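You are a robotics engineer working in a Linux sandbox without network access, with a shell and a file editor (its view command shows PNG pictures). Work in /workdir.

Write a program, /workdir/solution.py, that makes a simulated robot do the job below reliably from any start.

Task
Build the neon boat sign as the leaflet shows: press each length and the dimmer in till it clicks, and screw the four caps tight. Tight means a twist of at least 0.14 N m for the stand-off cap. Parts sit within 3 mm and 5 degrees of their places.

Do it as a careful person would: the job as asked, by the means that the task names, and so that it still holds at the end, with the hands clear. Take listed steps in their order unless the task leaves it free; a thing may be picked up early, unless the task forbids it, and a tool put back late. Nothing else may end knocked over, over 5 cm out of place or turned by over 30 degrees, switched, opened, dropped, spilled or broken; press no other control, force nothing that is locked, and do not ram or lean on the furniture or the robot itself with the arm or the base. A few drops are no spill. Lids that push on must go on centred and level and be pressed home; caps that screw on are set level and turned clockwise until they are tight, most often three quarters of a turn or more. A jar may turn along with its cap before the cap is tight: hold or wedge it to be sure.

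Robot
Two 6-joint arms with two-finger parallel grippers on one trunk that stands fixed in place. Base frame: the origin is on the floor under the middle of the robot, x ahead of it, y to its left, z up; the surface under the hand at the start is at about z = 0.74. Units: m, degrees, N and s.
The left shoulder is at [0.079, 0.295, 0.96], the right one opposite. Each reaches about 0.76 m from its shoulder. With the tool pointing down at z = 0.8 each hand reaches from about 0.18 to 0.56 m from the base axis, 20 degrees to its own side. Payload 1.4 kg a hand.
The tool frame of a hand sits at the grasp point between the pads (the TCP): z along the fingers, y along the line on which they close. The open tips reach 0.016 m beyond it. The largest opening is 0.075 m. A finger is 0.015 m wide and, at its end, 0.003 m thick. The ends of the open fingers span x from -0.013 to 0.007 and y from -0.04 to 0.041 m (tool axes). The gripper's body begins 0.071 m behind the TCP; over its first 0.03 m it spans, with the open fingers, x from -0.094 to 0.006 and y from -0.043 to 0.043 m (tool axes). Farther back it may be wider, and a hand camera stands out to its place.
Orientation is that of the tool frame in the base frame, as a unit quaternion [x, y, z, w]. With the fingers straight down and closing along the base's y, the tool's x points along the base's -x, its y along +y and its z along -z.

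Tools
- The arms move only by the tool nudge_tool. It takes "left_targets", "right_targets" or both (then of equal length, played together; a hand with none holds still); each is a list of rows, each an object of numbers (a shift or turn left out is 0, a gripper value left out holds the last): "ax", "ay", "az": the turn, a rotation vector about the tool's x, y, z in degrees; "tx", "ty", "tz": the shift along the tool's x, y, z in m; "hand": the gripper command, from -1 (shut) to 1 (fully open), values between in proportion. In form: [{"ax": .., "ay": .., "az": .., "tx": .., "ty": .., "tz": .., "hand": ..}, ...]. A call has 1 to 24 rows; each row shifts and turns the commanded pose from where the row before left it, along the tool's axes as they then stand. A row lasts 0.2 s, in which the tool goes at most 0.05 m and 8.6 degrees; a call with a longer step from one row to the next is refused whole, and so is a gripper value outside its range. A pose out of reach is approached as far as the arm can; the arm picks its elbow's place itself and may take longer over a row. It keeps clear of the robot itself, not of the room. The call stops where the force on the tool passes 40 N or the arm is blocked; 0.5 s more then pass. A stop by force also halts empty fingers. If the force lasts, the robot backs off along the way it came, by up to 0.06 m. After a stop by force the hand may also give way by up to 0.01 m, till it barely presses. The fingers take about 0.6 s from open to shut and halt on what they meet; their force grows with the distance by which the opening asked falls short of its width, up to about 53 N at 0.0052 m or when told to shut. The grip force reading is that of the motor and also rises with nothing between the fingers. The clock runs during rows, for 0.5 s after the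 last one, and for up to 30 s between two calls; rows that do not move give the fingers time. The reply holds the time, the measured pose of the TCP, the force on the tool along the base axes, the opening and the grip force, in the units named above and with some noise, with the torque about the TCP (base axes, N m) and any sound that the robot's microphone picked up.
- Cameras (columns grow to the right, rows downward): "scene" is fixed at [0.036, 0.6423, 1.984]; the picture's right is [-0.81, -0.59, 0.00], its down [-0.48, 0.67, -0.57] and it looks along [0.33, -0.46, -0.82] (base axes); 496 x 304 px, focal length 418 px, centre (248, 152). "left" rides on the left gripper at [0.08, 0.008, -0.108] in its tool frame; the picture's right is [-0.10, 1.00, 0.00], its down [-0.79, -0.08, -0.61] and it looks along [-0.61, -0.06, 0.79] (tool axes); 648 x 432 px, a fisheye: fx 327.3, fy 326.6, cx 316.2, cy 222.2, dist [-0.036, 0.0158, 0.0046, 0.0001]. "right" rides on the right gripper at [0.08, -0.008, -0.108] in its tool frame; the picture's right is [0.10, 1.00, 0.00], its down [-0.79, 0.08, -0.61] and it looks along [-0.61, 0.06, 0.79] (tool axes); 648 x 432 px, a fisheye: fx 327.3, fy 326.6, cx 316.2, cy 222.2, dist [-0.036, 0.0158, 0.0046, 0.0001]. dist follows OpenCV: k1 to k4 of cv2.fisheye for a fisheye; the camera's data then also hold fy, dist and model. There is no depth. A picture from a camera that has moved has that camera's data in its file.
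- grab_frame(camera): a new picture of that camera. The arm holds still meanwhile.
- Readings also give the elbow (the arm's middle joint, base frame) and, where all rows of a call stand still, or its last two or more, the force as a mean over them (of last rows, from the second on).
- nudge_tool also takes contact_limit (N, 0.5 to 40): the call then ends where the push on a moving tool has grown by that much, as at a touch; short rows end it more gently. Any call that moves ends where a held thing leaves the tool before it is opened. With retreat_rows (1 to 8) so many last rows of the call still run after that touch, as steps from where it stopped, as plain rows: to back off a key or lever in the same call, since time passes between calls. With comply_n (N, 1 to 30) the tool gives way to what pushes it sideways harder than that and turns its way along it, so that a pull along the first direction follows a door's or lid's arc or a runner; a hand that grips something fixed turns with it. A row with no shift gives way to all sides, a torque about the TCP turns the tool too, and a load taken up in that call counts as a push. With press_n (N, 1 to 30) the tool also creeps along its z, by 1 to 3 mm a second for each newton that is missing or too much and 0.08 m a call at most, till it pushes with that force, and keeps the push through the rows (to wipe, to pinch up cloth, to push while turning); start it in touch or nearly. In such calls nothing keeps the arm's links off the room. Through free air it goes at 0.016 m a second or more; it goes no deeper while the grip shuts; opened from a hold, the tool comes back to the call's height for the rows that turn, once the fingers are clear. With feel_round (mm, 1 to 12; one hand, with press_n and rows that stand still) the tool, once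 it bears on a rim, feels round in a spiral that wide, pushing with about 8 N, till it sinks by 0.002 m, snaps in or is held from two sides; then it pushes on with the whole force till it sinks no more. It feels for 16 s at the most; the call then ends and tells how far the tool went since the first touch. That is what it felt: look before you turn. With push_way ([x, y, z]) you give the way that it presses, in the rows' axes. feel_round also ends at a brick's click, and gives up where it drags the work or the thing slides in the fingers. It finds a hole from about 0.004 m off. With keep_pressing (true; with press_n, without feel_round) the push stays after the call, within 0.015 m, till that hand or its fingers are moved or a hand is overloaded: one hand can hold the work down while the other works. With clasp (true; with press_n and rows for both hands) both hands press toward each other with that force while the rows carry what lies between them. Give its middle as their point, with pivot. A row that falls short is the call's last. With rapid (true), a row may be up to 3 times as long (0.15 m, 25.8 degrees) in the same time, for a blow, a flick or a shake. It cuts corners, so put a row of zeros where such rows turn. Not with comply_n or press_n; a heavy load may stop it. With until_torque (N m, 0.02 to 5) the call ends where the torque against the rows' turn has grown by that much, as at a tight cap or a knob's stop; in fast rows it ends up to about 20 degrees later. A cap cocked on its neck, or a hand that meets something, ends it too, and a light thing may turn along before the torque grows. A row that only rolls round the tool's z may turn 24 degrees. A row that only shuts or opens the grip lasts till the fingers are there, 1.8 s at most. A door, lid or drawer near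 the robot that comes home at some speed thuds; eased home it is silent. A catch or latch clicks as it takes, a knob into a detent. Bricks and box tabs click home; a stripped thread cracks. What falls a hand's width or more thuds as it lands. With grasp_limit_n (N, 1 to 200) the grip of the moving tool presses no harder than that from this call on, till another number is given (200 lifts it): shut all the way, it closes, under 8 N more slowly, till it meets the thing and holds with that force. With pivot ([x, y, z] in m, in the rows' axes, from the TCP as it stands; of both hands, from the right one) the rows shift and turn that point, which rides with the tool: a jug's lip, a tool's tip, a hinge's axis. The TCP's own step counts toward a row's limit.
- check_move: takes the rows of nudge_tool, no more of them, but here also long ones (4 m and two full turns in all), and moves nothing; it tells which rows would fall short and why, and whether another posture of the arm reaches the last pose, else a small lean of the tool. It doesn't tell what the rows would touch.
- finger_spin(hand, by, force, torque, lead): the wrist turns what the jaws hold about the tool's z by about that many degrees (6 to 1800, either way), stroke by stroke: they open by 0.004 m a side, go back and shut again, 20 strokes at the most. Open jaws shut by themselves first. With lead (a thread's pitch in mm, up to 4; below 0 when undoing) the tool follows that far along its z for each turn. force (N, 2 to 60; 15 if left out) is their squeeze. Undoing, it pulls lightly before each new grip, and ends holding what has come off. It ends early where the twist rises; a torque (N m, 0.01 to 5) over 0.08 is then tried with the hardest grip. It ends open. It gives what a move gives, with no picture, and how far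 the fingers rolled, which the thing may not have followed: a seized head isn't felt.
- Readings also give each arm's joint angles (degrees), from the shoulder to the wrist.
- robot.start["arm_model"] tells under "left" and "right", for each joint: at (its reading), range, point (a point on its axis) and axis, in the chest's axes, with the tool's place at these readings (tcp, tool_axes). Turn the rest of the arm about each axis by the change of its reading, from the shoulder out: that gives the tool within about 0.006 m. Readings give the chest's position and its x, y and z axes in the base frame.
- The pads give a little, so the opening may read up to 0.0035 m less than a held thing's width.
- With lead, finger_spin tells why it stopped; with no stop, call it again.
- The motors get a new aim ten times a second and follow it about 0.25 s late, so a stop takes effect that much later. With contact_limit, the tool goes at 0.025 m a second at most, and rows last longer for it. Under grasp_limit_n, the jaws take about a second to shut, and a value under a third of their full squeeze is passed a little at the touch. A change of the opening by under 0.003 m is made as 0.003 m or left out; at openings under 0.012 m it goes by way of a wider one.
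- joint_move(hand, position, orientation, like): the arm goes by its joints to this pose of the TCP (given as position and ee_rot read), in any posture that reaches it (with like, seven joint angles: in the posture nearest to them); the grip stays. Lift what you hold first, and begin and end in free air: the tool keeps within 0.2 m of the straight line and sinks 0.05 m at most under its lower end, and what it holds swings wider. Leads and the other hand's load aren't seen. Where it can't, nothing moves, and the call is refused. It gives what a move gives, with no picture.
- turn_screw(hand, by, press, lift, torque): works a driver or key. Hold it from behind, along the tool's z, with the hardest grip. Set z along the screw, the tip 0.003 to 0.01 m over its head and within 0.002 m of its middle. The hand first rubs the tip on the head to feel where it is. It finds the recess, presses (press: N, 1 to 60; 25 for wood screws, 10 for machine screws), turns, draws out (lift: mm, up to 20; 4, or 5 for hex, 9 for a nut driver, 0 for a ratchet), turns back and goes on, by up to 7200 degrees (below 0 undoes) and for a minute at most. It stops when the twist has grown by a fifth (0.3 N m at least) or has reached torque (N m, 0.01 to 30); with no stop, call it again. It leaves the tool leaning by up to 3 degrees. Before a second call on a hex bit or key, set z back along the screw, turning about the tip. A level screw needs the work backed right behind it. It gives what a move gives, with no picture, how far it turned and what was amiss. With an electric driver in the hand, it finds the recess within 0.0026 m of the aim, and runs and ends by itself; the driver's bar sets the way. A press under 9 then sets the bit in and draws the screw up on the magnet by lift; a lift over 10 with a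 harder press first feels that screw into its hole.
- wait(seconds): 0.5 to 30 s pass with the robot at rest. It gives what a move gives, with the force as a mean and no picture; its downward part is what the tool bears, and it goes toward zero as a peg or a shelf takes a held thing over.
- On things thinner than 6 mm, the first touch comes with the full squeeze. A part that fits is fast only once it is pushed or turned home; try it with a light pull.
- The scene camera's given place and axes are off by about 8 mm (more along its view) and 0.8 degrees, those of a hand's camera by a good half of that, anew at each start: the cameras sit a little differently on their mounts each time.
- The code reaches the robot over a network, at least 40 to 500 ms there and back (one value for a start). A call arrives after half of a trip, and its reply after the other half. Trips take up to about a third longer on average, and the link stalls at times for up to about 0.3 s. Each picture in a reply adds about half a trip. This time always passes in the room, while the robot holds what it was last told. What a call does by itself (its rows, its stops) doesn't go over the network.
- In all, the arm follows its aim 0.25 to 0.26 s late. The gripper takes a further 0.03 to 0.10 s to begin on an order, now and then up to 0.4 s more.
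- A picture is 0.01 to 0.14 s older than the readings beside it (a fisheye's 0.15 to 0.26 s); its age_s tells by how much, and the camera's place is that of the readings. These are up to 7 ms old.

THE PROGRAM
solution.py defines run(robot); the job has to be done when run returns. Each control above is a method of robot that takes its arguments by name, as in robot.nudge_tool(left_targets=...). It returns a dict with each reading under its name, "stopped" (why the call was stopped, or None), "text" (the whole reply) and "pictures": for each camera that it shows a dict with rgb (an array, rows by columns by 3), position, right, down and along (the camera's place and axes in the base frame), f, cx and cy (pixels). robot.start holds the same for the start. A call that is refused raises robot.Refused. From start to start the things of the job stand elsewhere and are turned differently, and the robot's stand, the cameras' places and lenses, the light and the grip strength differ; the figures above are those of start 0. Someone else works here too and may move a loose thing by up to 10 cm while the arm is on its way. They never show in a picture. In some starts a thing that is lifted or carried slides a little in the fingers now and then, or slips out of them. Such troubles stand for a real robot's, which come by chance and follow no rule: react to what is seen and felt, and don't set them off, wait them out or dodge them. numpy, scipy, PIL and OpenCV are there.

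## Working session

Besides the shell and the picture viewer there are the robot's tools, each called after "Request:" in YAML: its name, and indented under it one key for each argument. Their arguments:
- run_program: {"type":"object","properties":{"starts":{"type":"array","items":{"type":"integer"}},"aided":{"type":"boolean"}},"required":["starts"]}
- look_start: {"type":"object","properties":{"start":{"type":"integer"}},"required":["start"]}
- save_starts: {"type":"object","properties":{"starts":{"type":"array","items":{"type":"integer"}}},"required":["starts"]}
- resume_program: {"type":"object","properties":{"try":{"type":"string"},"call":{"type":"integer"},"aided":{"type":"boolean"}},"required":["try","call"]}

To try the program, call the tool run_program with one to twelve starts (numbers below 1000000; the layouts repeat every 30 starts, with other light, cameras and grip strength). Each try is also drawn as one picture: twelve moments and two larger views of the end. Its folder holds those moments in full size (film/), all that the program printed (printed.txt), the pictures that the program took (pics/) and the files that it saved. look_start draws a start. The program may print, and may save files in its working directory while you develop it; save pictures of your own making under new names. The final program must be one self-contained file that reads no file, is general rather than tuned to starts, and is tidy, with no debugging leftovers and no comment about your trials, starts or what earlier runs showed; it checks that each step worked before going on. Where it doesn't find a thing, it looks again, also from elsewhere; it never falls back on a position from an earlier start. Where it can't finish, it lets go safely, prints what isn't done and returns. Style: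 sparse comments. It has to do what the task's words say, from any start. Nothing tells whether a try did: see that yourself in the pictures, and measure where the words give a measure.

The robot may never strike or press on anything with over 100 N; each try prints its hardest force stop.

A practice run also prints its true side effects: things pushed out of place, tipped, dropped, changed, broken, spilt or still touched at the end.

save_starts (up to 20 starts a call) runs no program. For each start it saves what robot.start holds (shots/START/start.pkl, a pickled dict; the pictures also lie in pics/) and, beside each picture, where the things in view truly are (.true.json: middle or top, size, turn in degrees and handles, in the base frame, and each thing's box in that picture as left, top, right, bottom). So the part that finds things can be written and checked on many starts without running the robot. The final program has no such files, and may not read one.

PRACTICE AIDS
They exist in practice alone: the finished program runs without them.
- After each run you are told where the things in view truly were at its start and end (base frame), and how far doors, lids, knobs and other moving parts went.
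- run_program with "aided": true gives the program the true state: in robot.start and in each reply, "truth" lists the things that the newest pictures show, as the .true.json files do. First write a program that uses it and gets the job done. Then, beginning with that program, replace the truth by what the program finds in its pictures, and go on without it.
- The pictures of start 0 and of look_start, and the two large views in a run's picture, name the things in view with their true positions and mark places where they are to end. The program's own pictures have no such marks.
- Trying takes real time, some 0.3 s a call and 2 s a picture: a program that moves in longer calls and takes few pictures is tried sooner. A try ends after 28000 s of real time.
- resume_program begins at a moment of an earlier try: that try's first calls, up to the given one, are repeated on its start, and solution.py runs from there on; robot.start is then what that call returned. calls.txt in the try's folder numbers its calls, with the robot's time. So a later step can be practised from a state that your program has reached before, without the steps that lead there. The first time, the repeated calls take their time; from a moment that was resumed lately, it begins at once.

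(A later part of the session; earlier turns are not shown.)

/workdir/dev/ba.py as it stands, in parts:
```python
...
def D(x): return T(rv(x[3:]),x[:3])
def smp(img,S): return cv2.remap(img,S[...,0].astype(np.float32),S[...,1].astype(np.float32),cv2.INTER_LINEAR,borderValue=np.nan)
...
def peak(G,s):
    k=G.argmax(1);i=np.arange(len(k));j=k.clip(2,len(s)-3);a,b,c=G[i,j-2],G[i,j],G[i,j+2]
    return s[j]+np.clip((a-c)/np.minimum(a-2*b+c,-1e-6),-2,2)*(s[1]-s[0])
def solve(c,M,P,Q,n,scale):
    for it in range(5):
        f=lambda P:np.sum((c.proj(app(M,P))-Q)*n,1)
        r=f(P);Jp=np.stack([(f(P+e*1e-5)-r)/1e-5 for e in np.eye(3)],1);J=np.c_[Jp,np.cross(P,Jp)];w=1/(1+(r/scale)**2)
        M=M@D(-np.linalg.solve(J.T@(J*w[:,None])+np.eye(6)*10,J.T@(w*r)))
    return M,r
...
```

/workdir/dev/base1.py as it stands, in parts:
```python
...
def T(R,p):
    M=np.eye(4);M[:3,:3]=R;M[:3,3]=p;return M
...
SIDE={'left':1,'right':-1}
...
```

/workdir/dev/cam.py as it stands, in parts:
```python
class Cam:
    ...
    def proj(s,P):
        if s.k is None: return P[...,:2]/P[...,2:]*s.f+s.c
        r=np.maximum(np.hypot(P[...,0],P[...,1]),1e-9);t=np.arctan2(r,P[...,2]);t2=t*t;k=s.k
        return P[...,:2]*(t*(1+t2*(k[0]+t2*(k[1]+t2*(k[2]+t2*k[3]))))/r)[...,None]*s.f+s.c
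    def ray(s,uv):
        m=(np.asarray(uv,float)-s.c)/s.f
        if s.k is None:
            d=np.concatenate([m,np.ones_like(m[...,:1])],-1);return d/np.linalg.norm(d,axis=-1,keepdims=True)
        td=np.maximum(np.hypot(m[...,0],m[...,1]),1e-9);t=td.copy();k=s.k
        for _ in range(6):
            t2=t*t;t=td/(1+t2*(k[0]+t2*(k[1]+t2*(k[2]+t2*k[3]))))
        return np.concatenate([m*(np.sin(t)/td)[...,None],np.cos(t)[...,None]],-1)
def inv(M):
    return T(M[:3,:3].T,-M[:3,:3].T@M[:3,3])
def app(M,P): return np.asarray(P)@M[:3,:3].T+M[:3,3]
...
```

Request:
run_program:
  starts: [0,3,4,6,8,17,19,22]

```text
start 0: the program ran to its end; ended at 42 s after 33 calls; force stops 0; side effects: none; picture: runs/006_start0/film.png
truly, at the start (base frame, m): sign backboard middle [0.495, -0.05, 0.758], turned -90.0 degrees; neon wave middle [0.399, -0.376, 0.748], turned -92.0 degrees; neon wave middle [0.662, -0.372, 0.748], turned 89.0 degrees; neon hull middle [0.308, 0.091, 0.748], turned -84.0 degrees; neon deck line middle [0.458, 0.213, 0.746], turned -102.0 degrees; neon mast middle [0.41, 0.268, 0.748], turned 5.0 degrees; neon pennant middle [0.743, 0.376, 0.746], turned 158.0 degrees; neon mainsail middle [0.554, 0.204, 0.748], turned -88.0 degrees; neon jib middle [0.534, 0.327, 0.748], turned -88.0 degrees; neon sun middle [0.605, -0.577, 0.748], turned 45.0 degrees; neon horizon middle [0.397, -0.584, 0.746], turned 77.0 degrees; long neon gleam middle [0.649, 0.191, 0.746], turned 115.0 degrees; short neon gleam middle [0.553, 0.428, 0.746], turned 7.0 degrees; neon gull middle [0.455, -0.283, 0.748], turned -98.0 degrees; neon gull middle [0.517, -0.362, 0.748], turned 102.0 degrees; dimmer middle [0.337, 0.258, 0.75], turned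 63.0 degrees
truly, at the end (base frame, m): sign backboard middle [0.495, -0.05, 0.758], turned -90.0 degrees; neon wave middle [0.399, -0.376, 0.748], turned -92.0 degrees; neon wave middle [0.662, -0.372, 0.748], turned 89.0 degrees; neon hull middle [0.308, 0.091, 0.748], turned -84.0 degrees; neon deck line middle [0.458, 0.213, 0.746], turned -102.0 degrees; neon mast middle [0.41, 0.268, 0.748], turned 5.0 degrees; neon pennant middle [0.743, 0.376, 0.746], turned 158.0 degrees; neon mainsail middle [0.554, 0.204, 0.748], turned -88.0 degrees; neon jib middle [0.534, 0.327, 0.748], turned -88.0 degrees; neon sun middle [0.605, -0.577, 0.748], turned 45.0 degrees; long neon gleam middle [0.649, 0.191, 0.746], turned 115.0 degrees; short neon gleam middle [0.553, 0.428, 0.746], turned 7.0 degrees; dimmer middle [0.337, 0.258, 0.75], turned 63.0 degrees; stand-off cap middle [0.663, -0.123, 0.746], turned 151.0 degrees; stand-off cap middle [0.694, -0.55, 0.746], turned -105.0 degrees; leaflet middle [0.826, 0.05, 0.873], turned -80.0 degrees
175.5792727470398

start 3: the program ran to its end; ended at 40 s after 33 calls; force stops 0; side effects: none; picture: runs/006_start3/film.png
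truly, at the start (base frame, m): sign backboard middle [0.412, -0.203, 0.758], turned -92.0 degrees; neon wave middle [0.219, -0.389, 0.748], turned 97.0 degrees; neon wave middle [0.311, -0.489, 0.748], turned -106.0 degrees; neon hull middle [0.251, 0.13, 0.748], turned -86.0 degrees; neon deck line middle [0.553, 0.2, 0.746], turned 25.0 degrees; neon mast middle [0.311, 0.115, 0.748], turned -4.0 degrees; neon pennant middle [0.307, 0.285, 0.746], turned 29.0 degrees; neon mainsail middle [0.41, 0.055, 0.748], turned -87.0 degrees; neon jib middle [0.608, 0.074, 0.748], turned 1.0 degrees; neon sun middle [0.401, -0.475, 0.748], turned -66.0 degrees; neon horizon middle [0.322, -0.646, 0.746], turned -22.0 degrees; long neon gleam middle [0.515, 0.295, 0.746], turned -53.0 degrees; short neon gleam middle [0.423, 0.251, 0.746], turned 123.0 degrees; neon gull middle [0.216, -0.572, 0.748], turned -145.0 degrees; neon gull middle [0.429, -0.604, 0.748], turned 108.0 degrees; dimmer middle [0.36, 0.264, 0.75], turned -176.0 degrees
truly, at the end (base frame, m): sign backboard middle [0.412, -0.203, 0.758], turned -92.0 degrees; neon wave middle [0.219, -0.389, 0.748], turned 97.0 degrees; neon wave middle [0.311, -0.489, 0.748], turned -106.0 degrees; neon hull middle [0.251, 0.13, 0.748], turned -86.0 degrees; neon deck line middle [0.553, 0.2, 0.746], turned 25.0 degrees; neon mast middle [0.311, 0.115, 0.748], turned -4.0 degrees; neon pennant middle [0.307, 0.285, 0.746], turned 29.0 degrees; neon mainsail middle [0.41, 0.055, 0.748], turned -87.0 degrees; neon jib middle [0.608, 0.074, 0.748], turned 1.0 degrees; neon sun middle [0.401, -0.475, 0.748], turned -66.0 degrees; neon horizon middle [0.322, -0.646, 0.746], turned -22.0 degrees; long neon gleam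 middle [0.515, 0.295, 0.746], turned -53.0 degrees; short neon gleam middle [0.423, 0.251, 0.746], turned 123.0 degrees; neon gull middle [0.216, -0.572, 0.748], turned -145.0 degrees; neon gull middle [0.429, -0.604, 0.748], turned 108.0 degrees; dimmer middle [0.36, 0.264, 0.75], turned -176.0 degrees
165.91709113121033

start 4: the program ran to its end; ended at 35 s after 33 calls; force stops 0; side effects: none; picture: runs/006_start4/film.png
truly, at the start (base frame, m): sign backboard middle [0.499, -0.045, 0.758], turned -92.0 degrees; neon wave middle [0.326, -0.534, 0.748], turned 94.0 degrees; neon wave middle [0.358, -0.364, 0.748], turned -55.0 degrees; neon hull middle [0.343, 0.287, 0.748], turned -83.0 degrees; neon deck line middle [0.508, 0.257, 0.746], turned 81.0 degrees; neon mast middle [0.404, 0.236, 0.748], turned 2.0 degrees; neon pennant middle [0.402, 0.423, 0.746], turned 83.0 degrees; neon mainsail middle [0.607, 0.462, 0.748], turned -36.0 degrees; neon jib middle [0.642, 0.233, 0.748], turned -10.0 degrees; neon sun middle [0.722, -0.385, 0.748], turned -69.0 degrees; neon horizon middle [0.542, -0.493, 0.746], turned 179.0 degrees; long neon gleam middle [0.511, 0.422, 0.746], turned 106.0 degrees; short neon gleam middle [0.325, 0.464, 0.746], turned 143.0 degrees; neon gull middle [0.311, -0.177, 0.748], turned -66.0 degrees; neon gull middle [0.423, -0.571, 0.748], turned -137.0 degrees; dimmer middle [0.449, 0.483, 0.75], turned -49.0 degrees
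truly, at the end (base frame, m): sign backboard middle [0.499, -0.045, 0.758], turned -92.0 degrees; neon wave middle [0.326, -0.534, 0.748], turned 94.0 degrees; neon wave middle [0.358, -0.364, 0.748], turned -55.0 degrees; neon hull middle [0.343, 0.287, 0.748], turned -83.0 degrees; neon deck line middle [0.508, 0.257, 0.746], turned 81.0 degrees; neon mast middle [0.404, 0.236, 0.748], turned 2.0 degrees; neon pennant middle [0.402, 0.423, 0.746], turned 83.0 degrees; neon mainsail middle [0.607, 0.462, 0.748], turned -36.0 degrees; neon jib middle [0.642, 0.233, 0.748], turned -10.0 degrees; neon sun middle [0.722, -0.385, 0.748], turned -69.0 degrees; neon horizon middle [0.542, -0.493, 0.746], turned 179.0 degrees; short neon gleam middle [0.325, 0.464, 0.746], turned 143.0 degrees; neon gull middle [0.311, -0.177, 0.748], turned -66.0 degrees; neon gull middle [0.423, -0.571, 0.748], turned -137.0 degrees; dimmer middle [0.449, 0.483, 0.75], turned -49.0 degrees; stand-off cap middle [0.581, -0.38, 0.746], turned -102.0 degrees
150.92281222343445

start 6: the program ran to its end; ended at 34 s after 33 calls; force stops 0; side effects: none; picture: runs/006_start6/film.png
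truly, at the start (base frame, m): sign backboard middle [0.455, 0.001, 0.758], turned -90.0 degrees; neon wave middle [0.439, -0.438, 0.748], turned -171.0 degrees; neon wave middle [0.344, -0.292, 0.748], turned -93.0 degrees; neon hull middle [0.31, 0.298, 0.748], turned -91.0 degrees; neon deck line middle [0.266, 0.004, 0.746], turned -118.0 degrees; neon mast middle [0.516, 0.264, 0.746], turned -119.0 degrees; neon pennant middle [0.361, 0.487, 0.746], turned 113.0 degrees; neon mainsail middle [0.669, 0.306, 0.748], turned -133.0 degrees; neon jib middle [0.509, 0.396, 0.748], turned 87.0 degrees; neon sun middle [0.626, -0.342, 0.748], turned -86.0 degrees; neon horizon middle [0.426, -0.34, 0.746], turned -49.0 degrees; long neon gleam middle [0.412, 0.464, 0.746], turned -90.0 degrees; short neon gleam middle [0.613, 0.55, 0.746], turned 170.0 degrees; neon gull middle [0.526, -0.359, 0.748], turned -166.0 degrees; neon gull middle [0.289, -0.521, 0.748], turned -55.0 degrees; dimmer middle [0.384, 0.343, 0.75], turned 118.0 degrees
truly, at the end (base frame, m): sign backboard middle [0.455, 0.001, 0.758], turned -90.0 degrees; neon wave middle [0.439, -0.438, 0.748], turned -171.0 degrees; neon wave middle [0.344, -0.292, 0.748], turned -93.0 degrees; neon hull middle [0.31, 0.298, 0.748], turned -91.0 degrees; neon deck line middle [0.266, 0.004, 0.746], turned -118.0 degrees; neon mast middle [0.516, 0.264, 0.746], turned -119.0 degrees; neon pennant middle [0.361, 0.487, 0.746], turned 113.0 degrees; neon mainsail middle [0.669, 0.306, 0.748], turned -133.0 degrees; neon jib middle [0.509, 0.396, 0.748], turned 87.0 degrees; neon sun middle [0.626, -0.342, 0.748], turned -86.0 degrees; neon horizon middle [0.426, -0.34, 0.746], turned -49.0 degrees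; long neon gleam middle [0.412, 0.464, 0.746], turned -90.0 degrees; short neon gleam middle [0.613, 0.55, 0.746], turned 170.0 degrees; neon gull middle [0.289, -0.521, 0.748], turned -55.0 degrees; dimmer middle [0.384, 0.343, 0.75], turned 118.0 degrees; leaflet middle [0.778, -0.071, 0.873], turned -89.0 degrees
144.8661072254181

start 8: the program ran to its end; ended at 33 s after 33 calls; force stops 0; side effects: none; picture: runs/006_start8/film.png
truly, at the start (base frame, m): sign backboard middle [0.395, -0.1, 0.758], turned -90.0 degrees; neon wave middle [0.318, -0.559, 0.748], turned -25.0 degrees; neon wave middle [0.257, -0.355, 0.748], turned -121.0 degrees; neon hull middle [0.239, 0.232, 0.748], turned -76.0 degrees; neon deck line middle [0.561, 0.128, 0.746], turned -150.0 degrees; neon mast middle [0.223, -0.053, 0.746], turned 7.0 degrees; neon pennant middle [0.244, 0.467, 0.746], turned -1.0 degrees; neon mainsail middle [0.409, 0.141, 0.748], turned -96.0 degrees; neon jib middle [0.597, 0.311, 0.748], turned -115.0 degrees; neon sun middle [0.408, -0.35, 0.748], turned 92.0 degrees; neon horizon middle [0.571, -0.422, 0.746], turned 166.0 degrees; long neon gleam middle [0.469, 0.3, 0.746], turned -25.0 degrees; short neon gleam middle [0.305, 0.138, 0.746], turned 80.0 degrees; neon gull middle [0.453, -0.517, 0.748], turned 179.0 degrees; neon gull middle [0.692, -0.49, 0.748], turned -101.0 degrees; dimmer middle [0.391, 0.351, 0.75], turned 30.0 degrees
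truly, at the end (base frame, m): sign backboard middle [0.395, -0.1, 0.758], turned -90.0 degrees; neon wave middle [0.318, -0.559, 0.748], turned -25.0 degrees; neon wave middle [0.257, -0.355, 0.748], turned -121.0 degrees; neon hull middle [0.239, 0.232, 0.748], turned -76.0 degrees; neon deck line middle [0.561, 0.128, 0.746], turned -150.0 degrees; neon mast middle [0.223, -0.053, 0.746], turned 7.0 degrees; neon pennant middle [0.244, 0.467, 0.746], turned -1.0 degrees; neon mainsail middle [0.409, 0.141, 0.748], turned -96.0 degrees; neon jib middle [0.597, 0.311, 0.748], turned -115.0 degrees; neon sun middle [0.408, -0.35, 0.748], turned 92.0 degrees; neon horizon middle [0.571, -0.422, 0.746], turned 166.0 degrees; long neon gleam middle [0.469, 0.3, 0.746], turned -25.0 degrees; short neon gleam middle [0.305, 0.138, 0.746], turned 80.0 degrees; neon gull middle [0.453, -0.517, 0.748], turned 179.0 degrees; neon gull middle [0.692, -0.49, 0.748], turned -101.0 degrees; dimmer middle [0.391, 0.351, 0.75], turned 30.0 degrees
156.3976399898529

start 17: the program ran to its end; ended at 38 s after 33 calls; force stops 0; side effects: none; picture: runs/006_start17/film.png
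truly, at the start (base frame, m): sign backboard middle [0.509, -0.038, 0.758], turned -89.0 degrees; neon wave middle [0.318, -0.305, 0.748], turned -90.0 degrees; neon wave middle [0.383, -0.335, 0.748], turned -79.0 degrees; neon hull middle [0.339, 0.254, 0.748], turned -91.0 degrees; neon deck line middle [0.712, 0.185, 0.746], turned -117.0 degrees; neon mast middle [0.404, 0.28, 0.748], turned 19.0 degrees; neon pennant middle [0.396, 0.419, 0.746], turned 157.0 degrees; neon mainsail middle [0.543, 0.219, 0.748], turned -12.0 degrees; neon jib middle [0.589, 0.431, 0.748], turned 94.0 degrees; neon sun middle [0.615, -0.337, 0.748], turned -56.0 degrees; neon horizon middle [0.707, -0.46, 0.746], turned 121.0 degrees; long neon gleam middle [0.461, 0.437, 0.746], turned -60.0 degrees; short neon gleam middle [0.539, 0.356, 0.746], turned 49.0 degrees; neon gull middle [0.418, -0.557, 0.748], turned -135.0 degrees; neon gull middle [0.474, -0.428, 0.748], turned 61.0 degrees; dimmer middle [0.481, 0.335, 0.75], turned -176.0 degrees
truly, at the end (base frame, m): sign backboard middle [0.509, -0.038, 0.758], turned -89.0 degrees; neon wave middle [0.318, -0.305, 0.748], turned -90.0 degrees; neon wave middle [0.383, -0.335, 0.748], turned -79.0 degrees; neon hull middle [0.339, 0.254, 0.748], turned -91.0 degrees; neon deck line middle [0.712, 0.185, 0.746], turned -117.0 degrees; neon mast middle [0.404, 0.28, 0.748], turned 19.0 degrees; neon pennant middle [0.396, 0.419, 0.746], turned 157.0 degrees; neon mainsail middle [0.543, 0.219, 0.748], turned -12.0 degrees; neon sun middle [0.615, -0.337, 0.748], turned -56.0 degrees; neon horizon middle [0.707, -0.46, 0.746], turned 121.0 degrees; long neon gleam middle [0.461, 0.437, 0.746], turned -60.0 degrees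; neon gull middle [0.418, -0.557, 0.748], turned -135.0 degrees; neon gull middle [0.474, -0.428, 0.748], turned 61.0 degrees; dimmer middle [0.481, 0.335, 0.75], turned -176.0 degrees; stand-off cap middle [0.519, -0.266, 0.746], turned -162.0 degrees; stand-off cap middle [0.448, -0.302, 0.746], turned -79.0 degrees
168.43025255203247

start 19: the program ran to its end; ended at 32 s after 33 calls; force stops 0; side effects: none; picture: runs/006_start19/film.png
truly, at the start (base frame, m): sign backboard middle [0.485, -0.16, 0.758], turned -88.0 degrees; neon wave middle [0.326, -0.42, 0.748], turned -113.0 degrees; neon wave middle [0.395, -0.452, 0.748], turned -94.0 degrees; neon hull middle [0.339, 0.17, 0.748], turned -77.0 degrees; neon deck line middle [0.446, 0.248, 0.746], turned 170.0 degrees; neon mast middle [0.411, 0.142, 0.748], turned 10.0 degrees; neon pennant middle [0.415, 0.33, 0.746], turned 150.0 degrees; neon mainsail middle [0.505, 0.09, 0.748], turned -76.0 degrees; neon jib middle [0.586, 0.397, 0.748], turned -34.0 degrees; neon sun middle [0.476, -0.457, 0.748], turned -121.0 degrees; neon horizon middle [0.744, -0.476, 0.746], turned -139.0 degrees; long neon gleam middle [0.546, 0.245, 0.746], turned 101.0 degrees; short neon gleam middle [0.34, 0.348, 0.746], turned -56.0 degrees; neon gull middle [0.541, -0.623, 0.748], turned 104.0 degrees; neon gull middle [0.368, -0.558, 0.748], turned 89.0 degrees; dimmer middle [0.607, 0.291, 0.75], turned -87.0 degrees
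truly, at the end (base frame, m): sign backboard middle [0.485, -0.16, 0.758], turned -88.0 degrees; neon wave middle [0.326, -0.42, 0.748], turned -113.0 degrees; neon wave middle [0.395, -0.452, 0.748], turned -94.0 degrees; neon hull middle [0.339, 0.17, 0.748], turned -77.0 degrees; neon deck line middle [0.446, 0.248, 0.746], turned 170.0 degrees; neon mast middle [0.411, 0.142, 0.748], turned 10.0 degrees; neon pennant middle [0.415, 0.33, 0.746], turned 150.0 degrees; neon mainsail middle [0.505, 0.09, 0.748], turned -76.0 degrees; neon sun middle [0.476, -0.457, 0.748], turned -121.0 degrees; neon horizon middle [0.744, -0.476, 0.746], turned -139.0 degrees; long neon gleam middle [0.546, 0.245, 0.746], turned 101.0 degrees; short neon gleam middle [0.34, 0.348, 0.746], turned -56.0 degrees; neon gull middle [0.541, -0.623, 0.748], turned 104.0 degrees; neon gull middle [0.368, -0.558, 0.748], turned 89.0 degrees; dimmer middle [0.607, 0.291, 0.75], turned -87.0 degrees; stand-off cap middle [0.59, -0.383, 0.746], turned -93.0 degrees
140.17838978767395

start 22: the program ran to its end; ended at 39 s after 33 calls; force stops 0; side effects: none; picture: runs/006_start22/film.png
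truly, at the start (base frame, m): sign backboard middle [0.514, -0.169, 0.758], turned -91.0 degrees; neon wave middle [0.328, -0.461, 0.748], turned -101.0 degrees; neon wave middle [0.607, -0.603, 0.748], turned -81.0 degrees; neon hull middle [0.394, 0.185, 0.748], turned -100.0 degrees; neon deck line middle [0.46, 0.113, 0.748], turned -83.0 degrees; neon mast middle [0.462, 0.332, 0.746], turned -173.0 degrees; neon pennant middle [0.739, 0.147, 0.746], turned -131.0 degrees; neon mainsail middle [0.544, 0.122, 0.748], turned -90.0 degrees; neon jib middle [0.649, 0.333, 0.748], turned 179.0 degrees; neon sun middle [0.451, -0.454, 0.748], turned -120.0 degrees; neon horizon middle [0.686, -0.481, 0.746], turned -5.0 degrees; long neon gleam middle [0.657, 0.156, 0.746], turned 4.0 degrees; short neon gleam middle [0.401, 0.325, 0.746], turned 74.0 degrees; neon gull middle [0.421, -0.712, 0.748], turned -137.0 degrees; neon gull middle [0.402, -0.555, 0.748], turned 2.0 degrees; dimmer middle [0.555, 0.263, 0.75], turned 32.0 degrees
truly, at the end (base frame, m): sign backboard middle [0.514, -0.169, 0.758], turned -91.0 degrees; neon wave middle [0.328, -0.461, 0.748], turned -101.0 degrees; neon wave middle [0.607, -0.603, 0.748], turned -81.0 degrees; neon hull middle [0.394, 0.185, 0.748], turned -100.0 degrees; neon deck line middle [0.46, 0.113, 0.748], turned -83.0 degrees; neon mast middle [0.462, 0.332, 0.746], turned -173.0 degrees; neon pennant middle [0.739, 0.147, 0.746], turned -131.0 degrees; neon mainsail middle [0.544, 0.122, 0.748], turned -90.0 degrees; neon jib middle [0.649, 0.333, 0.748], turned 179.0 degrees; neon sun middle [0.451, -0.454, 0.748], turned -120.0 degrees; neon horizon middle [0.686, -0.481, 0.746], turned -5.0 degrees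; long neon gleam middle [0.657, 0.156, 0.746], turned 4.0 degrees; short neon gleam middle [0.401, 0.325, 0.746], turned 74.0 degrees; neon gull middle [0.421, -0.712, 0.748], turned -137.0 degrees; neon gull middle [0.402, -0.555, 0.748], turned 2.0 degrees; dimmer middle [0.555, 0.263, 0.75], turned 32.0 degrees
169.3634810447693
```

```bash
cd /workdir; ls runs
```

```text
002_start1
004_start0
005_start0
005_start2
005_start9
006_start0
006_start17
006_start19
006_start22
006_start3
006_start4
006_start6
006_start8
```

```bash
cd /workdir
cat > tmp/t.py <<'E'
exec(open('dev/base1.py').read())
L=pickle.load(open('runs/006_start6/log.pkl','rb'))
F=[e for e in L if e['tag']=='fing'];O=[e for e in L if e['tag']=='other']
print([(e['rep'][e['hand']+'_width']) for e in F])
g=lambda a:(255*(a/255.)**.6).astype(np.uint8)
a=np.hstack([g(e['pic']['rgb'][::-1,::-1]) for e in O])
b=np.hstack([cv2.resize(g(F[i]['pic']['rgb'][::-1,::-1][70:286,170:494]),None,fx=2,fy=2,interpolation=cv2.INTER_CUBIC) for i in (0,4,5)])
cv2.imwrite('tmp/a.png',np.vstack([a,b])[...,::-1])
E
python3 tmp/t.py
```

```text
[0.0749, 0.056, 0.0381, 0.023, 0.0122, 0.0, 0.0749, 0.056, 0.0381, 0.023, 0.0122, 0.0]
```

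View /workdir/tmp/a.png

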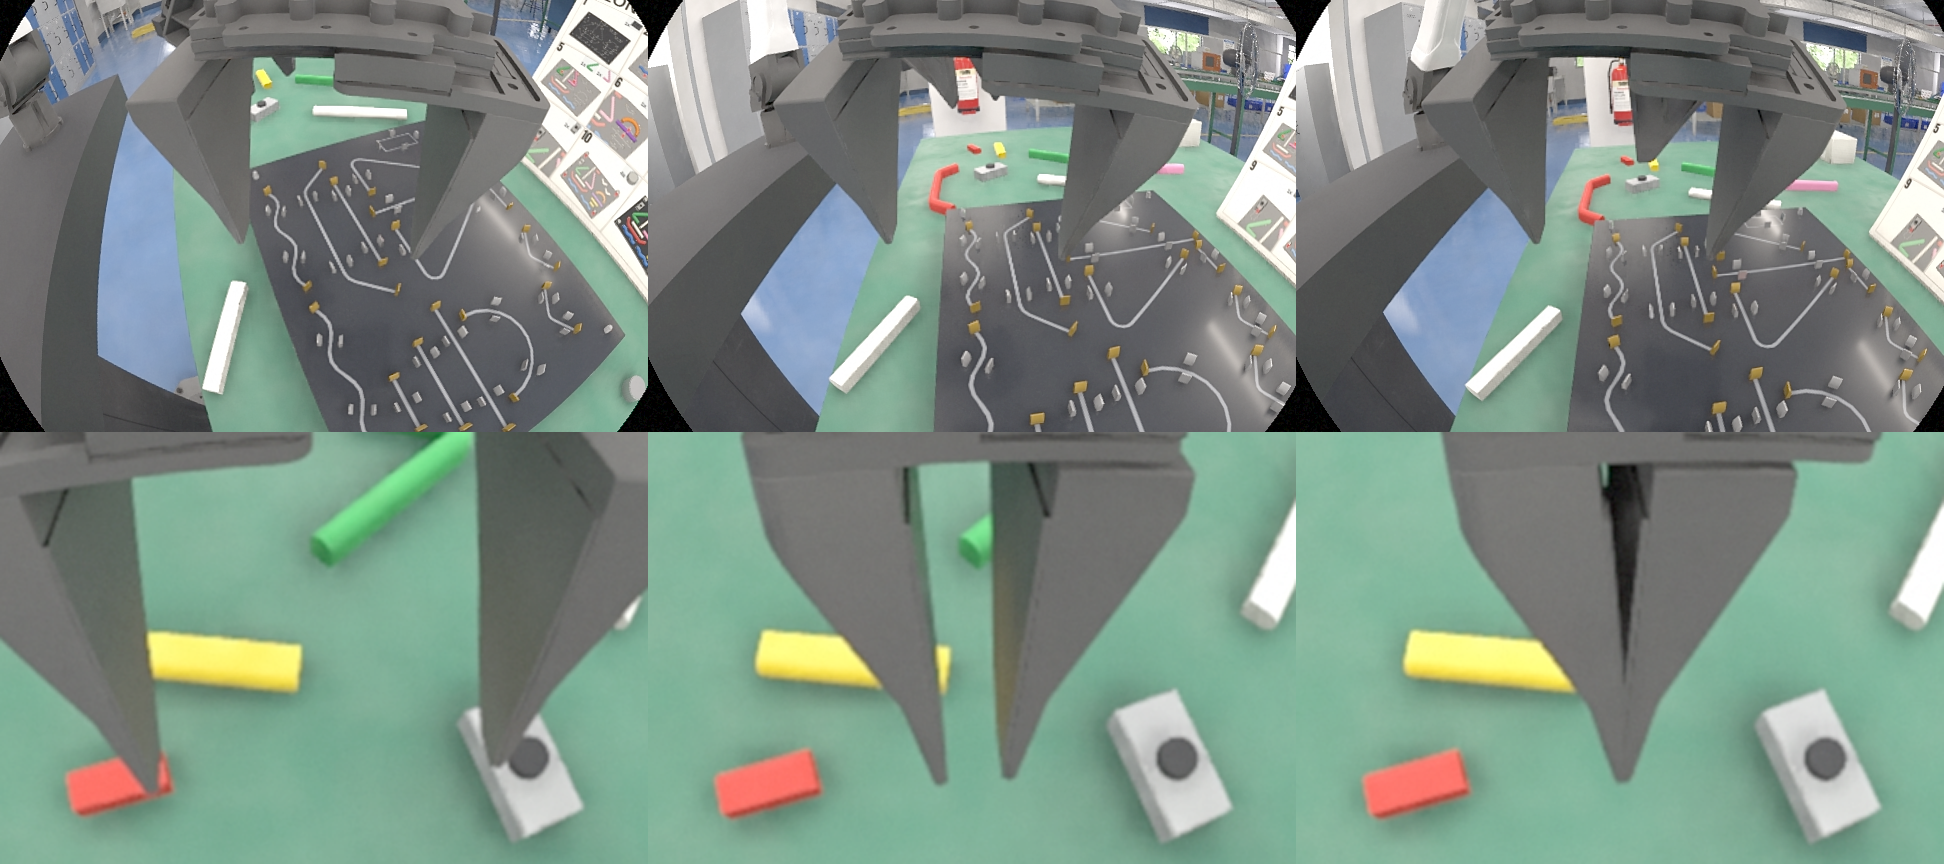

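```bash
cd /workdir; cat > dev/fing.py <<'E'
src=open('dev/ba.py').read().split("if __name__")[0];exec(src)
def rd(e): h=e['hand'];return T(Rot.from_quat(e['rep'][h+'_ee_rot']).as_matrix(),e['rep'][h+'_position'])
# nominal mounts
X0={}
for h in ('left','right'):
    X=[]
    for s in range(40):
        d=pickle.load(open(f'shots/{s}/start.pkl','rb'));X.append(inv(T(Rot.from_quat(d[h+'_ee_rot']).as_matrix(),d[h+'_position']))@Cam(d['pictures'][h]).pose)
    X=np.array(X);X0[h]=T(Rot.from_matrix(X[:,:3,:3]).mean().as_matrix(),X[:,:3,3].mean(0));print(h,X0[h],X[:,:3,3].std(0),np.degrees((Rot.from_matrix(X[:,:3,:3])*Rot.from_matrix(X0[h][:3,:3]).inv()).as_rotvec()).std(0))
L=[e for e in pickle.load(open('runs/006_start6/log.pkl','rb')) if e['tag']=='fing'];c=Cam(L[0]['pic'])
def px(x,y): return np.array([647-(170+(x%648)/2),431-(70+(y-432)/2)])
def tri(obs):
    A=np.zeros((3,3));b=np.zeros(3)
    for (x,y),sh in obs:
        d=X0['left'][:3,:3]@c.ray(px(x,y));o=X0['left'][:3,3]-[0,sh,0];N=np.eye(3)-np.outer(d,d);A+=N;b+=N@o
    return (np.linalg.solve(A,b)*1e3).round(1)
print('tip+',tri([((152,793),.0375),((940,783),.0061)]),'tip-',tri([((497,765),-.0375),((1008,778),-.0061)]))
print('knee+',tri([((100,722),.0375),((902,700),.0061)]),'knee-',tri([((535,705),-.0375),((1042,705),-.0061)]))
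print('sh+',tri([((1462,535),0),((772,545),.0061)]),'sh-',tri([((1790,520),0),((1187,515),-.0061)]))
print('in+',tri([((132,480),.0375),((919,470),.0061)]),'in-',tri([((476,460),-.0375),((991,465),-.0061)]))
pickle.dump(X0,open('tmp/X0.pkl','wb'))
E
python3 dev/fing.py
```

```text
left [[-0.0972 -0.7871 -0.6091  0.0798]
 [ 0.9953 -0.0768 -0.0596  0.0079]
 [ 0.0002 -0.6121  0.7908 -0.1073]
 [ 0.      0.      0.      1.    ]] [0.0004 0.0004 0.0003] [0.0828 0.0682 0.0743]
right [[ 0.0978 -0.787  -0.6091  0.0799]
 [ 0.9952  0.0773  0.06   -0.0079]
 [-0.0002 -0.6121  0.7908 -0.1073]
 [ 0.      0.      0.      1.    ]] [0.0004 0.0002 0.0004] [0.0745 0.0658 0.0626]
tip+ [ 4.8  1.  15.7] tip- [ 6.1 -1.6 13.8]
knee+ [ 0.8  7.1 -7.8] knee- [-0.2 -8.8 -1.1]
sh+ [  7.7  22.  -54.6] sh- [ 18.5 -18.9 -62.9]
in+ [-47.1   0.6 -31.5] in- [-48.4  -3.4 -31.1]
```

```bash
cd /workdir; cat > dev/fing2.py <<'E'
src=open('dev/ba.py').read().split("if __name__")[0];exec(src)
X0=pickle.load(open('tmp/X0.pkl','rb'))
# vertices: tip inner-front, tip outer-front, knee, shoulder, tip back, base back ; per finger sign
F0=np.array([[[3,0,16],[3,2,16],[3,6.5,-4],[7,22,-50],[-3,0,16],[-47,0,-31]]]*2,float)
SEG=[(0,1,2,.3,.7),(1,2,7,.1,.9),(2,3,10,.08,.85),(5,4,14,.1,.95)]
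def pts(F,w,h):
    P=[];Tn=[]
    for k,s in enumerate((1,-1)):
        s*=SIDE[h];V=F[k]*[1,s,1]/1e3+[0,s*w/2,0]
        for a,b,n,t0,t1 in SEG:
            t=np.linspace(t0,t1,n)[:,None];P.append(V[a]+t*(V[b]-V[a]));d=(V[b]-V[a])/np.linalg.norm(V[b]-V[a]);Tn+=[d*s]*n
    return np.vstack(P),np.array(Tn)
def nrm(c,M,P,Tn):
    uv=c.proj(app(M,P));t=c.proj(app(M,P+1e-3*Tn))-uv;n=np.stack([t[:,1],-t[:,0]],1);return uv,n/np.linalg.norm(n,axis=1)[:,None]
def meas(c,f,M,P,Tn,rng):
    uv,n=nrm(c,M,P,Tn);s=np.arange(-rng,rng+.01,.25);S=uv[:,None]+n[:,None]*s[:,None];o=n[:,None]*1.2
    G=np.nan_to_num(smp(f,S+o)-smp(f,S-o));k=G.argmax(1)
    return uv+n*peak(G,s)[:,None],n,(G.max(1)>15)&(k>0)&(k<len(s)-1)
S=[]
for s in (0,3,4,6,8,17,19,22):
    L=[e for e in pickle.load(open(f'runs/006_start{s}/log.pkl','rb')) if e['tag']=='fing']
    for h in ('left','right'):
        E=[e for e in L if e['hand']==h][:4];V=[(Cam(e['pic']),cv2.GaussianBlur(e['pic']['rgb'][...,1].astype(np.float32),(0,0),.6),e['rep'][h+'_width']) for e in E]
        M=inv(X0[h]);g=np.arange(-12,12.1,1.5)/1e3;d=np.stack(np.meshgrid(g,g,g),-1).reshape(-1,1,3);sc=0
        for c,f,w in V:
            P,Tn=pts(F0,w,h);uv,n=nrm(c,M,P,Tn);U=c.proj(app(M,P+d));sc=sc+np.clip(np.nan_to_num(smp(f,U+3*n)-smp(f,U-3*n)),-30,30).sum(1)
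        S.append(dict(s=s,h=h,V=V,x=np.r_[d[sc.argmax(),0],0,0,0]))
F=F0.copy()
for it,rng in enumerate((8,6,4,3,2.5,2.5,2.5,2.5)):
    nF=F.size;N=nF+6*len(S);H=np.zeros((N,N));b=np.zeros(N);R=[]
    pw=np.full(F.shape,1/5.**2);pw[:,:,2]=1/2**2;pw[:,[0,1,4],2]=100;pw[:,0,1]=1;pw=pw.ravel();H[np.arange(nF),np.arange(nF)]+=pw;b[:nF]+=pw*(F-F0).ravel()
    for i,e in enumerate(S):
        ix=np.r_[np.arange(nF),nF+6*i+np.arange(6)];w6=1/np.array([.005]*3+[.005]*3)**2;H[ix[nF:],ix[nF:]]+=w6;b[ix[nF:]]+=w6*e['x']
        Mx=lambda x:D(np.r_[0,0,0,x[3:]])@inv(X0[e['h']])@T(np.eye(3),x[:3])
        for c,f,w in e['V']:
            Q,n,g=meas(c,f,Mx(e['x']),*pts(F,w,e['h']),rng)
            fn=lambda z:np.sum((c.proj(app(Mx(z[nF:]),pts(z[:nF].reshape(F.shape),w,e['h'])[0]))-Q)*n,1)[g]
            z=np.r_[F.ravel(),e['x']];r=fn(z);J=np.stack([(fn(z+d*1e-5)-r)/1e-5 for d in np.eye(len(z))],1);wt=1/(1+(r/(rng/6))**2)/.5**2
            H[np.ix_(ix,ix)]+=J.T@(J*wt[:,None]);b[ix]+=J.T@(wt*r);R.append(r)
    dz=-np.linalg.solve(H,b);F=F+dz[:nF].reshape(F.shape)
    for i,e in enumerate(S): e['x']=e['x']+dz[nF+6*i:nF+6*i+6]
    R=np.concatenate(R);print(it,len(R),np.median(abs(R)))
print(F.round(2))
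for e in S: print(e['s'],e['h'],(e['x'][:3]*1e3).round(1),np.degrees(e['x'][3:]).round(2))
E
python3 dev/fing2.py
```

```text
0 3934 1.6818276830017673
1 3924 0.2974828742444604
2 3919 0.148056052625199
3 3913 0.1447486430406649
4 3907 0.1424497514963051
5 3908 0.13847913220525557
6 3906 0.13650306686759844
7 3906 0.13667642325162221
[[[  5.94  -0.02  16.  ]
  [  6.41   2.37  16.03]
  [  6.41   7.23 -11.49]
  [  6.51  23.21 -49.98]
  [ -4.49  -0.82  16.  ]
  [-46.71   1.56 -31.18]]

 [[  5.25  -0.04  15.99]
  [  6.62   2.87  16.01]
  [  6.34   7.87 -11.12]
  [  6.62  23.69 -49.97]
  [ -4.43  -0.13  16.  ]
  [-46.81   2.18 -31.08]]]
0 left [-5.  -0.1  4.6] [-0.23 -0.12 -0.07]
0 right [ 8.7  0.7 -6.8] [ 0.29 -0.59  0.21]
3 left [ 2.5  0.6 -0.4] [-0.03 -0.56 -0.08]
3 right [ 4.5 -0.6 -5. ] [ 0.18 -0.17  0.11]
4 left [ 7.4  2.2 -3.7] [0.2  0.13 0.03]
4 right [3.9 2.3 0.8] [-0.05 -0.17  0.16]
6 left [-1.5  0.5 -0.2] [ 0.06 -0.28  0.34]
6 right [ 4.3 -0.   0.4] [-0.61  0.38  0.18]
8 left [  4.6  -0.2 -11.2] [-0.3  -0.09 -0.14]
8 right [ 4.4  1.4 -8.5] [ 0.18 -0.22 -0.21]
17 left [-1.2 -5.2  1.7] [ 0.24 -0.3  -0.11]
17 right [-7.5 -0.3  8. ] [-0.33  0.2  -0.17]
19 left [2.2 0.6 0.7] [ 0.14 -0.14 -0.11]
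19 right [-4.6 -4.6  9.7] [-0.04 -0.33  0.26]
22 left [-6.3 -4.3  9.1] [ 0.49  0.33 -0.14]
22 right [-0.8 -2.4  1.1] [-0.15 -0.15  0.12]
```

```bash
cd /workdir
cat > tmp/t.py <<'E'
exec(open('dev/base1.py').read());exec(open('dev/cam.py').read())
def crop(f,x,y,r=30,g=1):
    a=cv2.imread(f)[::-1,::-1];a=a[max(0,y-r):y+r,max(0,x-r):x+r];a=(255*(a/255.)**g).astype(np.uint8);return cv2.resize(a,(360,360),interpolation=cv2.INTER_CUBIC)
p='runs/004_start0/pics/'
A=[crop(p+'044_left.png',266,275,g=2.5),crop(p+'044_left.png',417,368,g=2.5),crop(p+'044_left.png',212,245),crop(p+'025_right.png',520,385),crop(p+'025_right.png',585,280)]
B=[crop(p+'044_left.png',484,250,45),crop(p+'044_left.png',365,170,g=.6),crop(p+'025_right.png',280,340,40,g=.7),crop(p+'025_right.png',350,405,g=.7),crop(p+'044_left.png',78,240)]
cv2.imwrite('tmp/a.png',np.vstack([np.hstack(A),np.hstack(B)]))
# carve
par,V=pickle.load(open('tmp/ba.pkl','rb'))
def carve(c0,test,half=(8,14)):
    g=np.mgrid[-half[0]:half[0]+.1:.5,-half[1]:half[1]+.1:.5,0:16.1:.5].transpose(1,2,3,0);P=(g+[*c0,0])/1e3;acc=0;n=0
    for v in V:
        c=Cam(v['e']['pic']);m=app(v['M'],np.r_[c0,0]/1e3);u=c.proj(m)
        if not(30<u[0]<620 and 25<u[1]<160) or np.linalg.norm(m)>.26: continue
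        uv=c.proj(app(v['M'],P)).reshape(g.shape[0],-1,2).astype(np.float32);f=test(c.rgb.astype(np.float32));val=cv2.remap(f,uv[...,0],uv[...,1],cv2.INTER_LINEAR).reshape(g.shape[:3])
        lo,hi=np.percentile(val,[10,99]);acc=acc+((val-lo)/(hi-lo)>.4);n+=1
    occ=acc/n>.9;print(c0,n,occ.sum())
    for z in range(0,33,2):
        o=occ[:,:,z]
        if o.any():
            q=g[:,:,z][o];print('  z',z/2,'x',q[:,0].min(),q[:,0].max(),'y',sorted(set(q[:,1].tolist())) if half[1]>10 else (q[:,1].min(),q[:,1].max()))
carve((-6,-41.1),lambda f:f[...,0]-f[...,2],(7,8))
carve((-26,-41.1),lambda f:f[...,1])
carve((160.5,-115.5),lambda f:f[...,1],(8,8))
E
python3 tmp/t.py
```

```text
(-6, -41.1) 64 1498
  z 0.0 x -1.5 1.0 y (np.float64(-2.5), np.float64(3.5))
  z 1.0 x -1.5 1.5 y (np.float64(-3.0), np.float64(3.5))
  z 2.0 x -1.5 1.5 y (np.float64(-3.5), np.float64(3.5))
  z 3.0 x -1.5 1.5 y (np.float64(-3.5), np.float64(4.0))
  z 4.0 x -1.5 1.5 y (np.float64(-3.5), np.float64(4.0))
  z 5.0 x -1.5 1.5 y (np.float64(-3.5), np.float64(4.0))
  z 6.0 x -1.0 1.5 y (np.float64(-3.5), np.float64(4.0))
  z 7.0 x -0.5 1.5 y (np.float64(-3.5), np.float64(4.0))
  z 8.0 x 0.0 1.5 y (np.float64(-3.5), np.float64(3.5))
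  z 9.0 x 0.5 1.0 y (np.float64(-2.5), np.float64(2.5))
(-26, -41.1) 64 1787
  z 0.0 x -8.0 8.0 y [-1.0, -0.5, 0.0, 0.5, 1.0]
  z 1.0 x -8.0 8.0 y [-1.0, -0.5, 0.0, 0.5]
  z 2.0 x -8.0 8.0 y [-1.0, -0.5, 0.0, 8.0]
  z 3.0 x -2.5 3.0 y [7.0, 7.5, 8.0, 8.5, 9.0]
  z 4.0 x -3.0 3.5 y [7.0, 7.5, 8.0, 8.5, 9.0]
  z 5.0 x -3.0 3.5 y [-7.5, -7.0, -6.5, 7.0, 7.5, 8.0, 8.5, 9.0, 9.5]
  z 6.0 x -3.0 3.5 y [-8.0, -7.5, -7.0, 7.0, 7.5, 8.0, 8.5, 9.0, 9.5]
  z 7.0 x -3.0 4.0 y [-9.0, -8.5, -8.0, -7.5, 7.5, 8.0, 8.5, 9.0, 9.5]
  z 8.0 x -3.0 4.0 y [-9.0, -8.5, -8.0, 7.5, 8.0, 8.5, 9.0, 9.5]
  z 9.0 x -2.5 3.5 y [-9.0, -8.5, 8.0, 8.5, 9.0]
(160.5, -115.5) 4 2358
  z 0.0 x -1.5 4.5 y (np.float64(-2.0), np.float64(2.5))
  z 1.0 x -2.0 4.5 y (np.float64(-2.5), np.float64(3.0))
  z 2.0 x -2.5 4.0 y (np.float64(-2.5), np.float64(3.5))
  z 3.0 x -3.0 4.0 y (np.float64(-2.5), np.float64(3.5))
  z 4.0 x -3.0 3.5 y (np.float64(-2.5), np.float64(3.5))
  z 5.0 x -3.0 3.5 y (np.float64(-2.5), np.float64(3.0))
  z 6.0 x -3.0 3.0 y (np.float64(-2.5), np.float64(3.0))
  z 7.0 x -3.5 3.0 y (np.float64(-2.0), np.float64(3.0))
  z 8.0 x -3.5 2.5 y (np.float64(-2.0), np.float64(2.5))
  z 9.0 x -3.5 2.0 y (np.float64(-1.0), np.float64(2.5))
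  z 10.0 x -3.5 1.5 y (np.float64(-0.5), np.float64(2.0))
  z 11.0 x -3.5 0.5 y (np.float64(0.0), np.float64(2.0))
  z 12.0 x -3.0 -0.5 y (np.float64(0.5), np.float64(1.5))
  z 13.0 x -2.5 -1.5 y (np.float64(1.5), np.float64(1.5))
```

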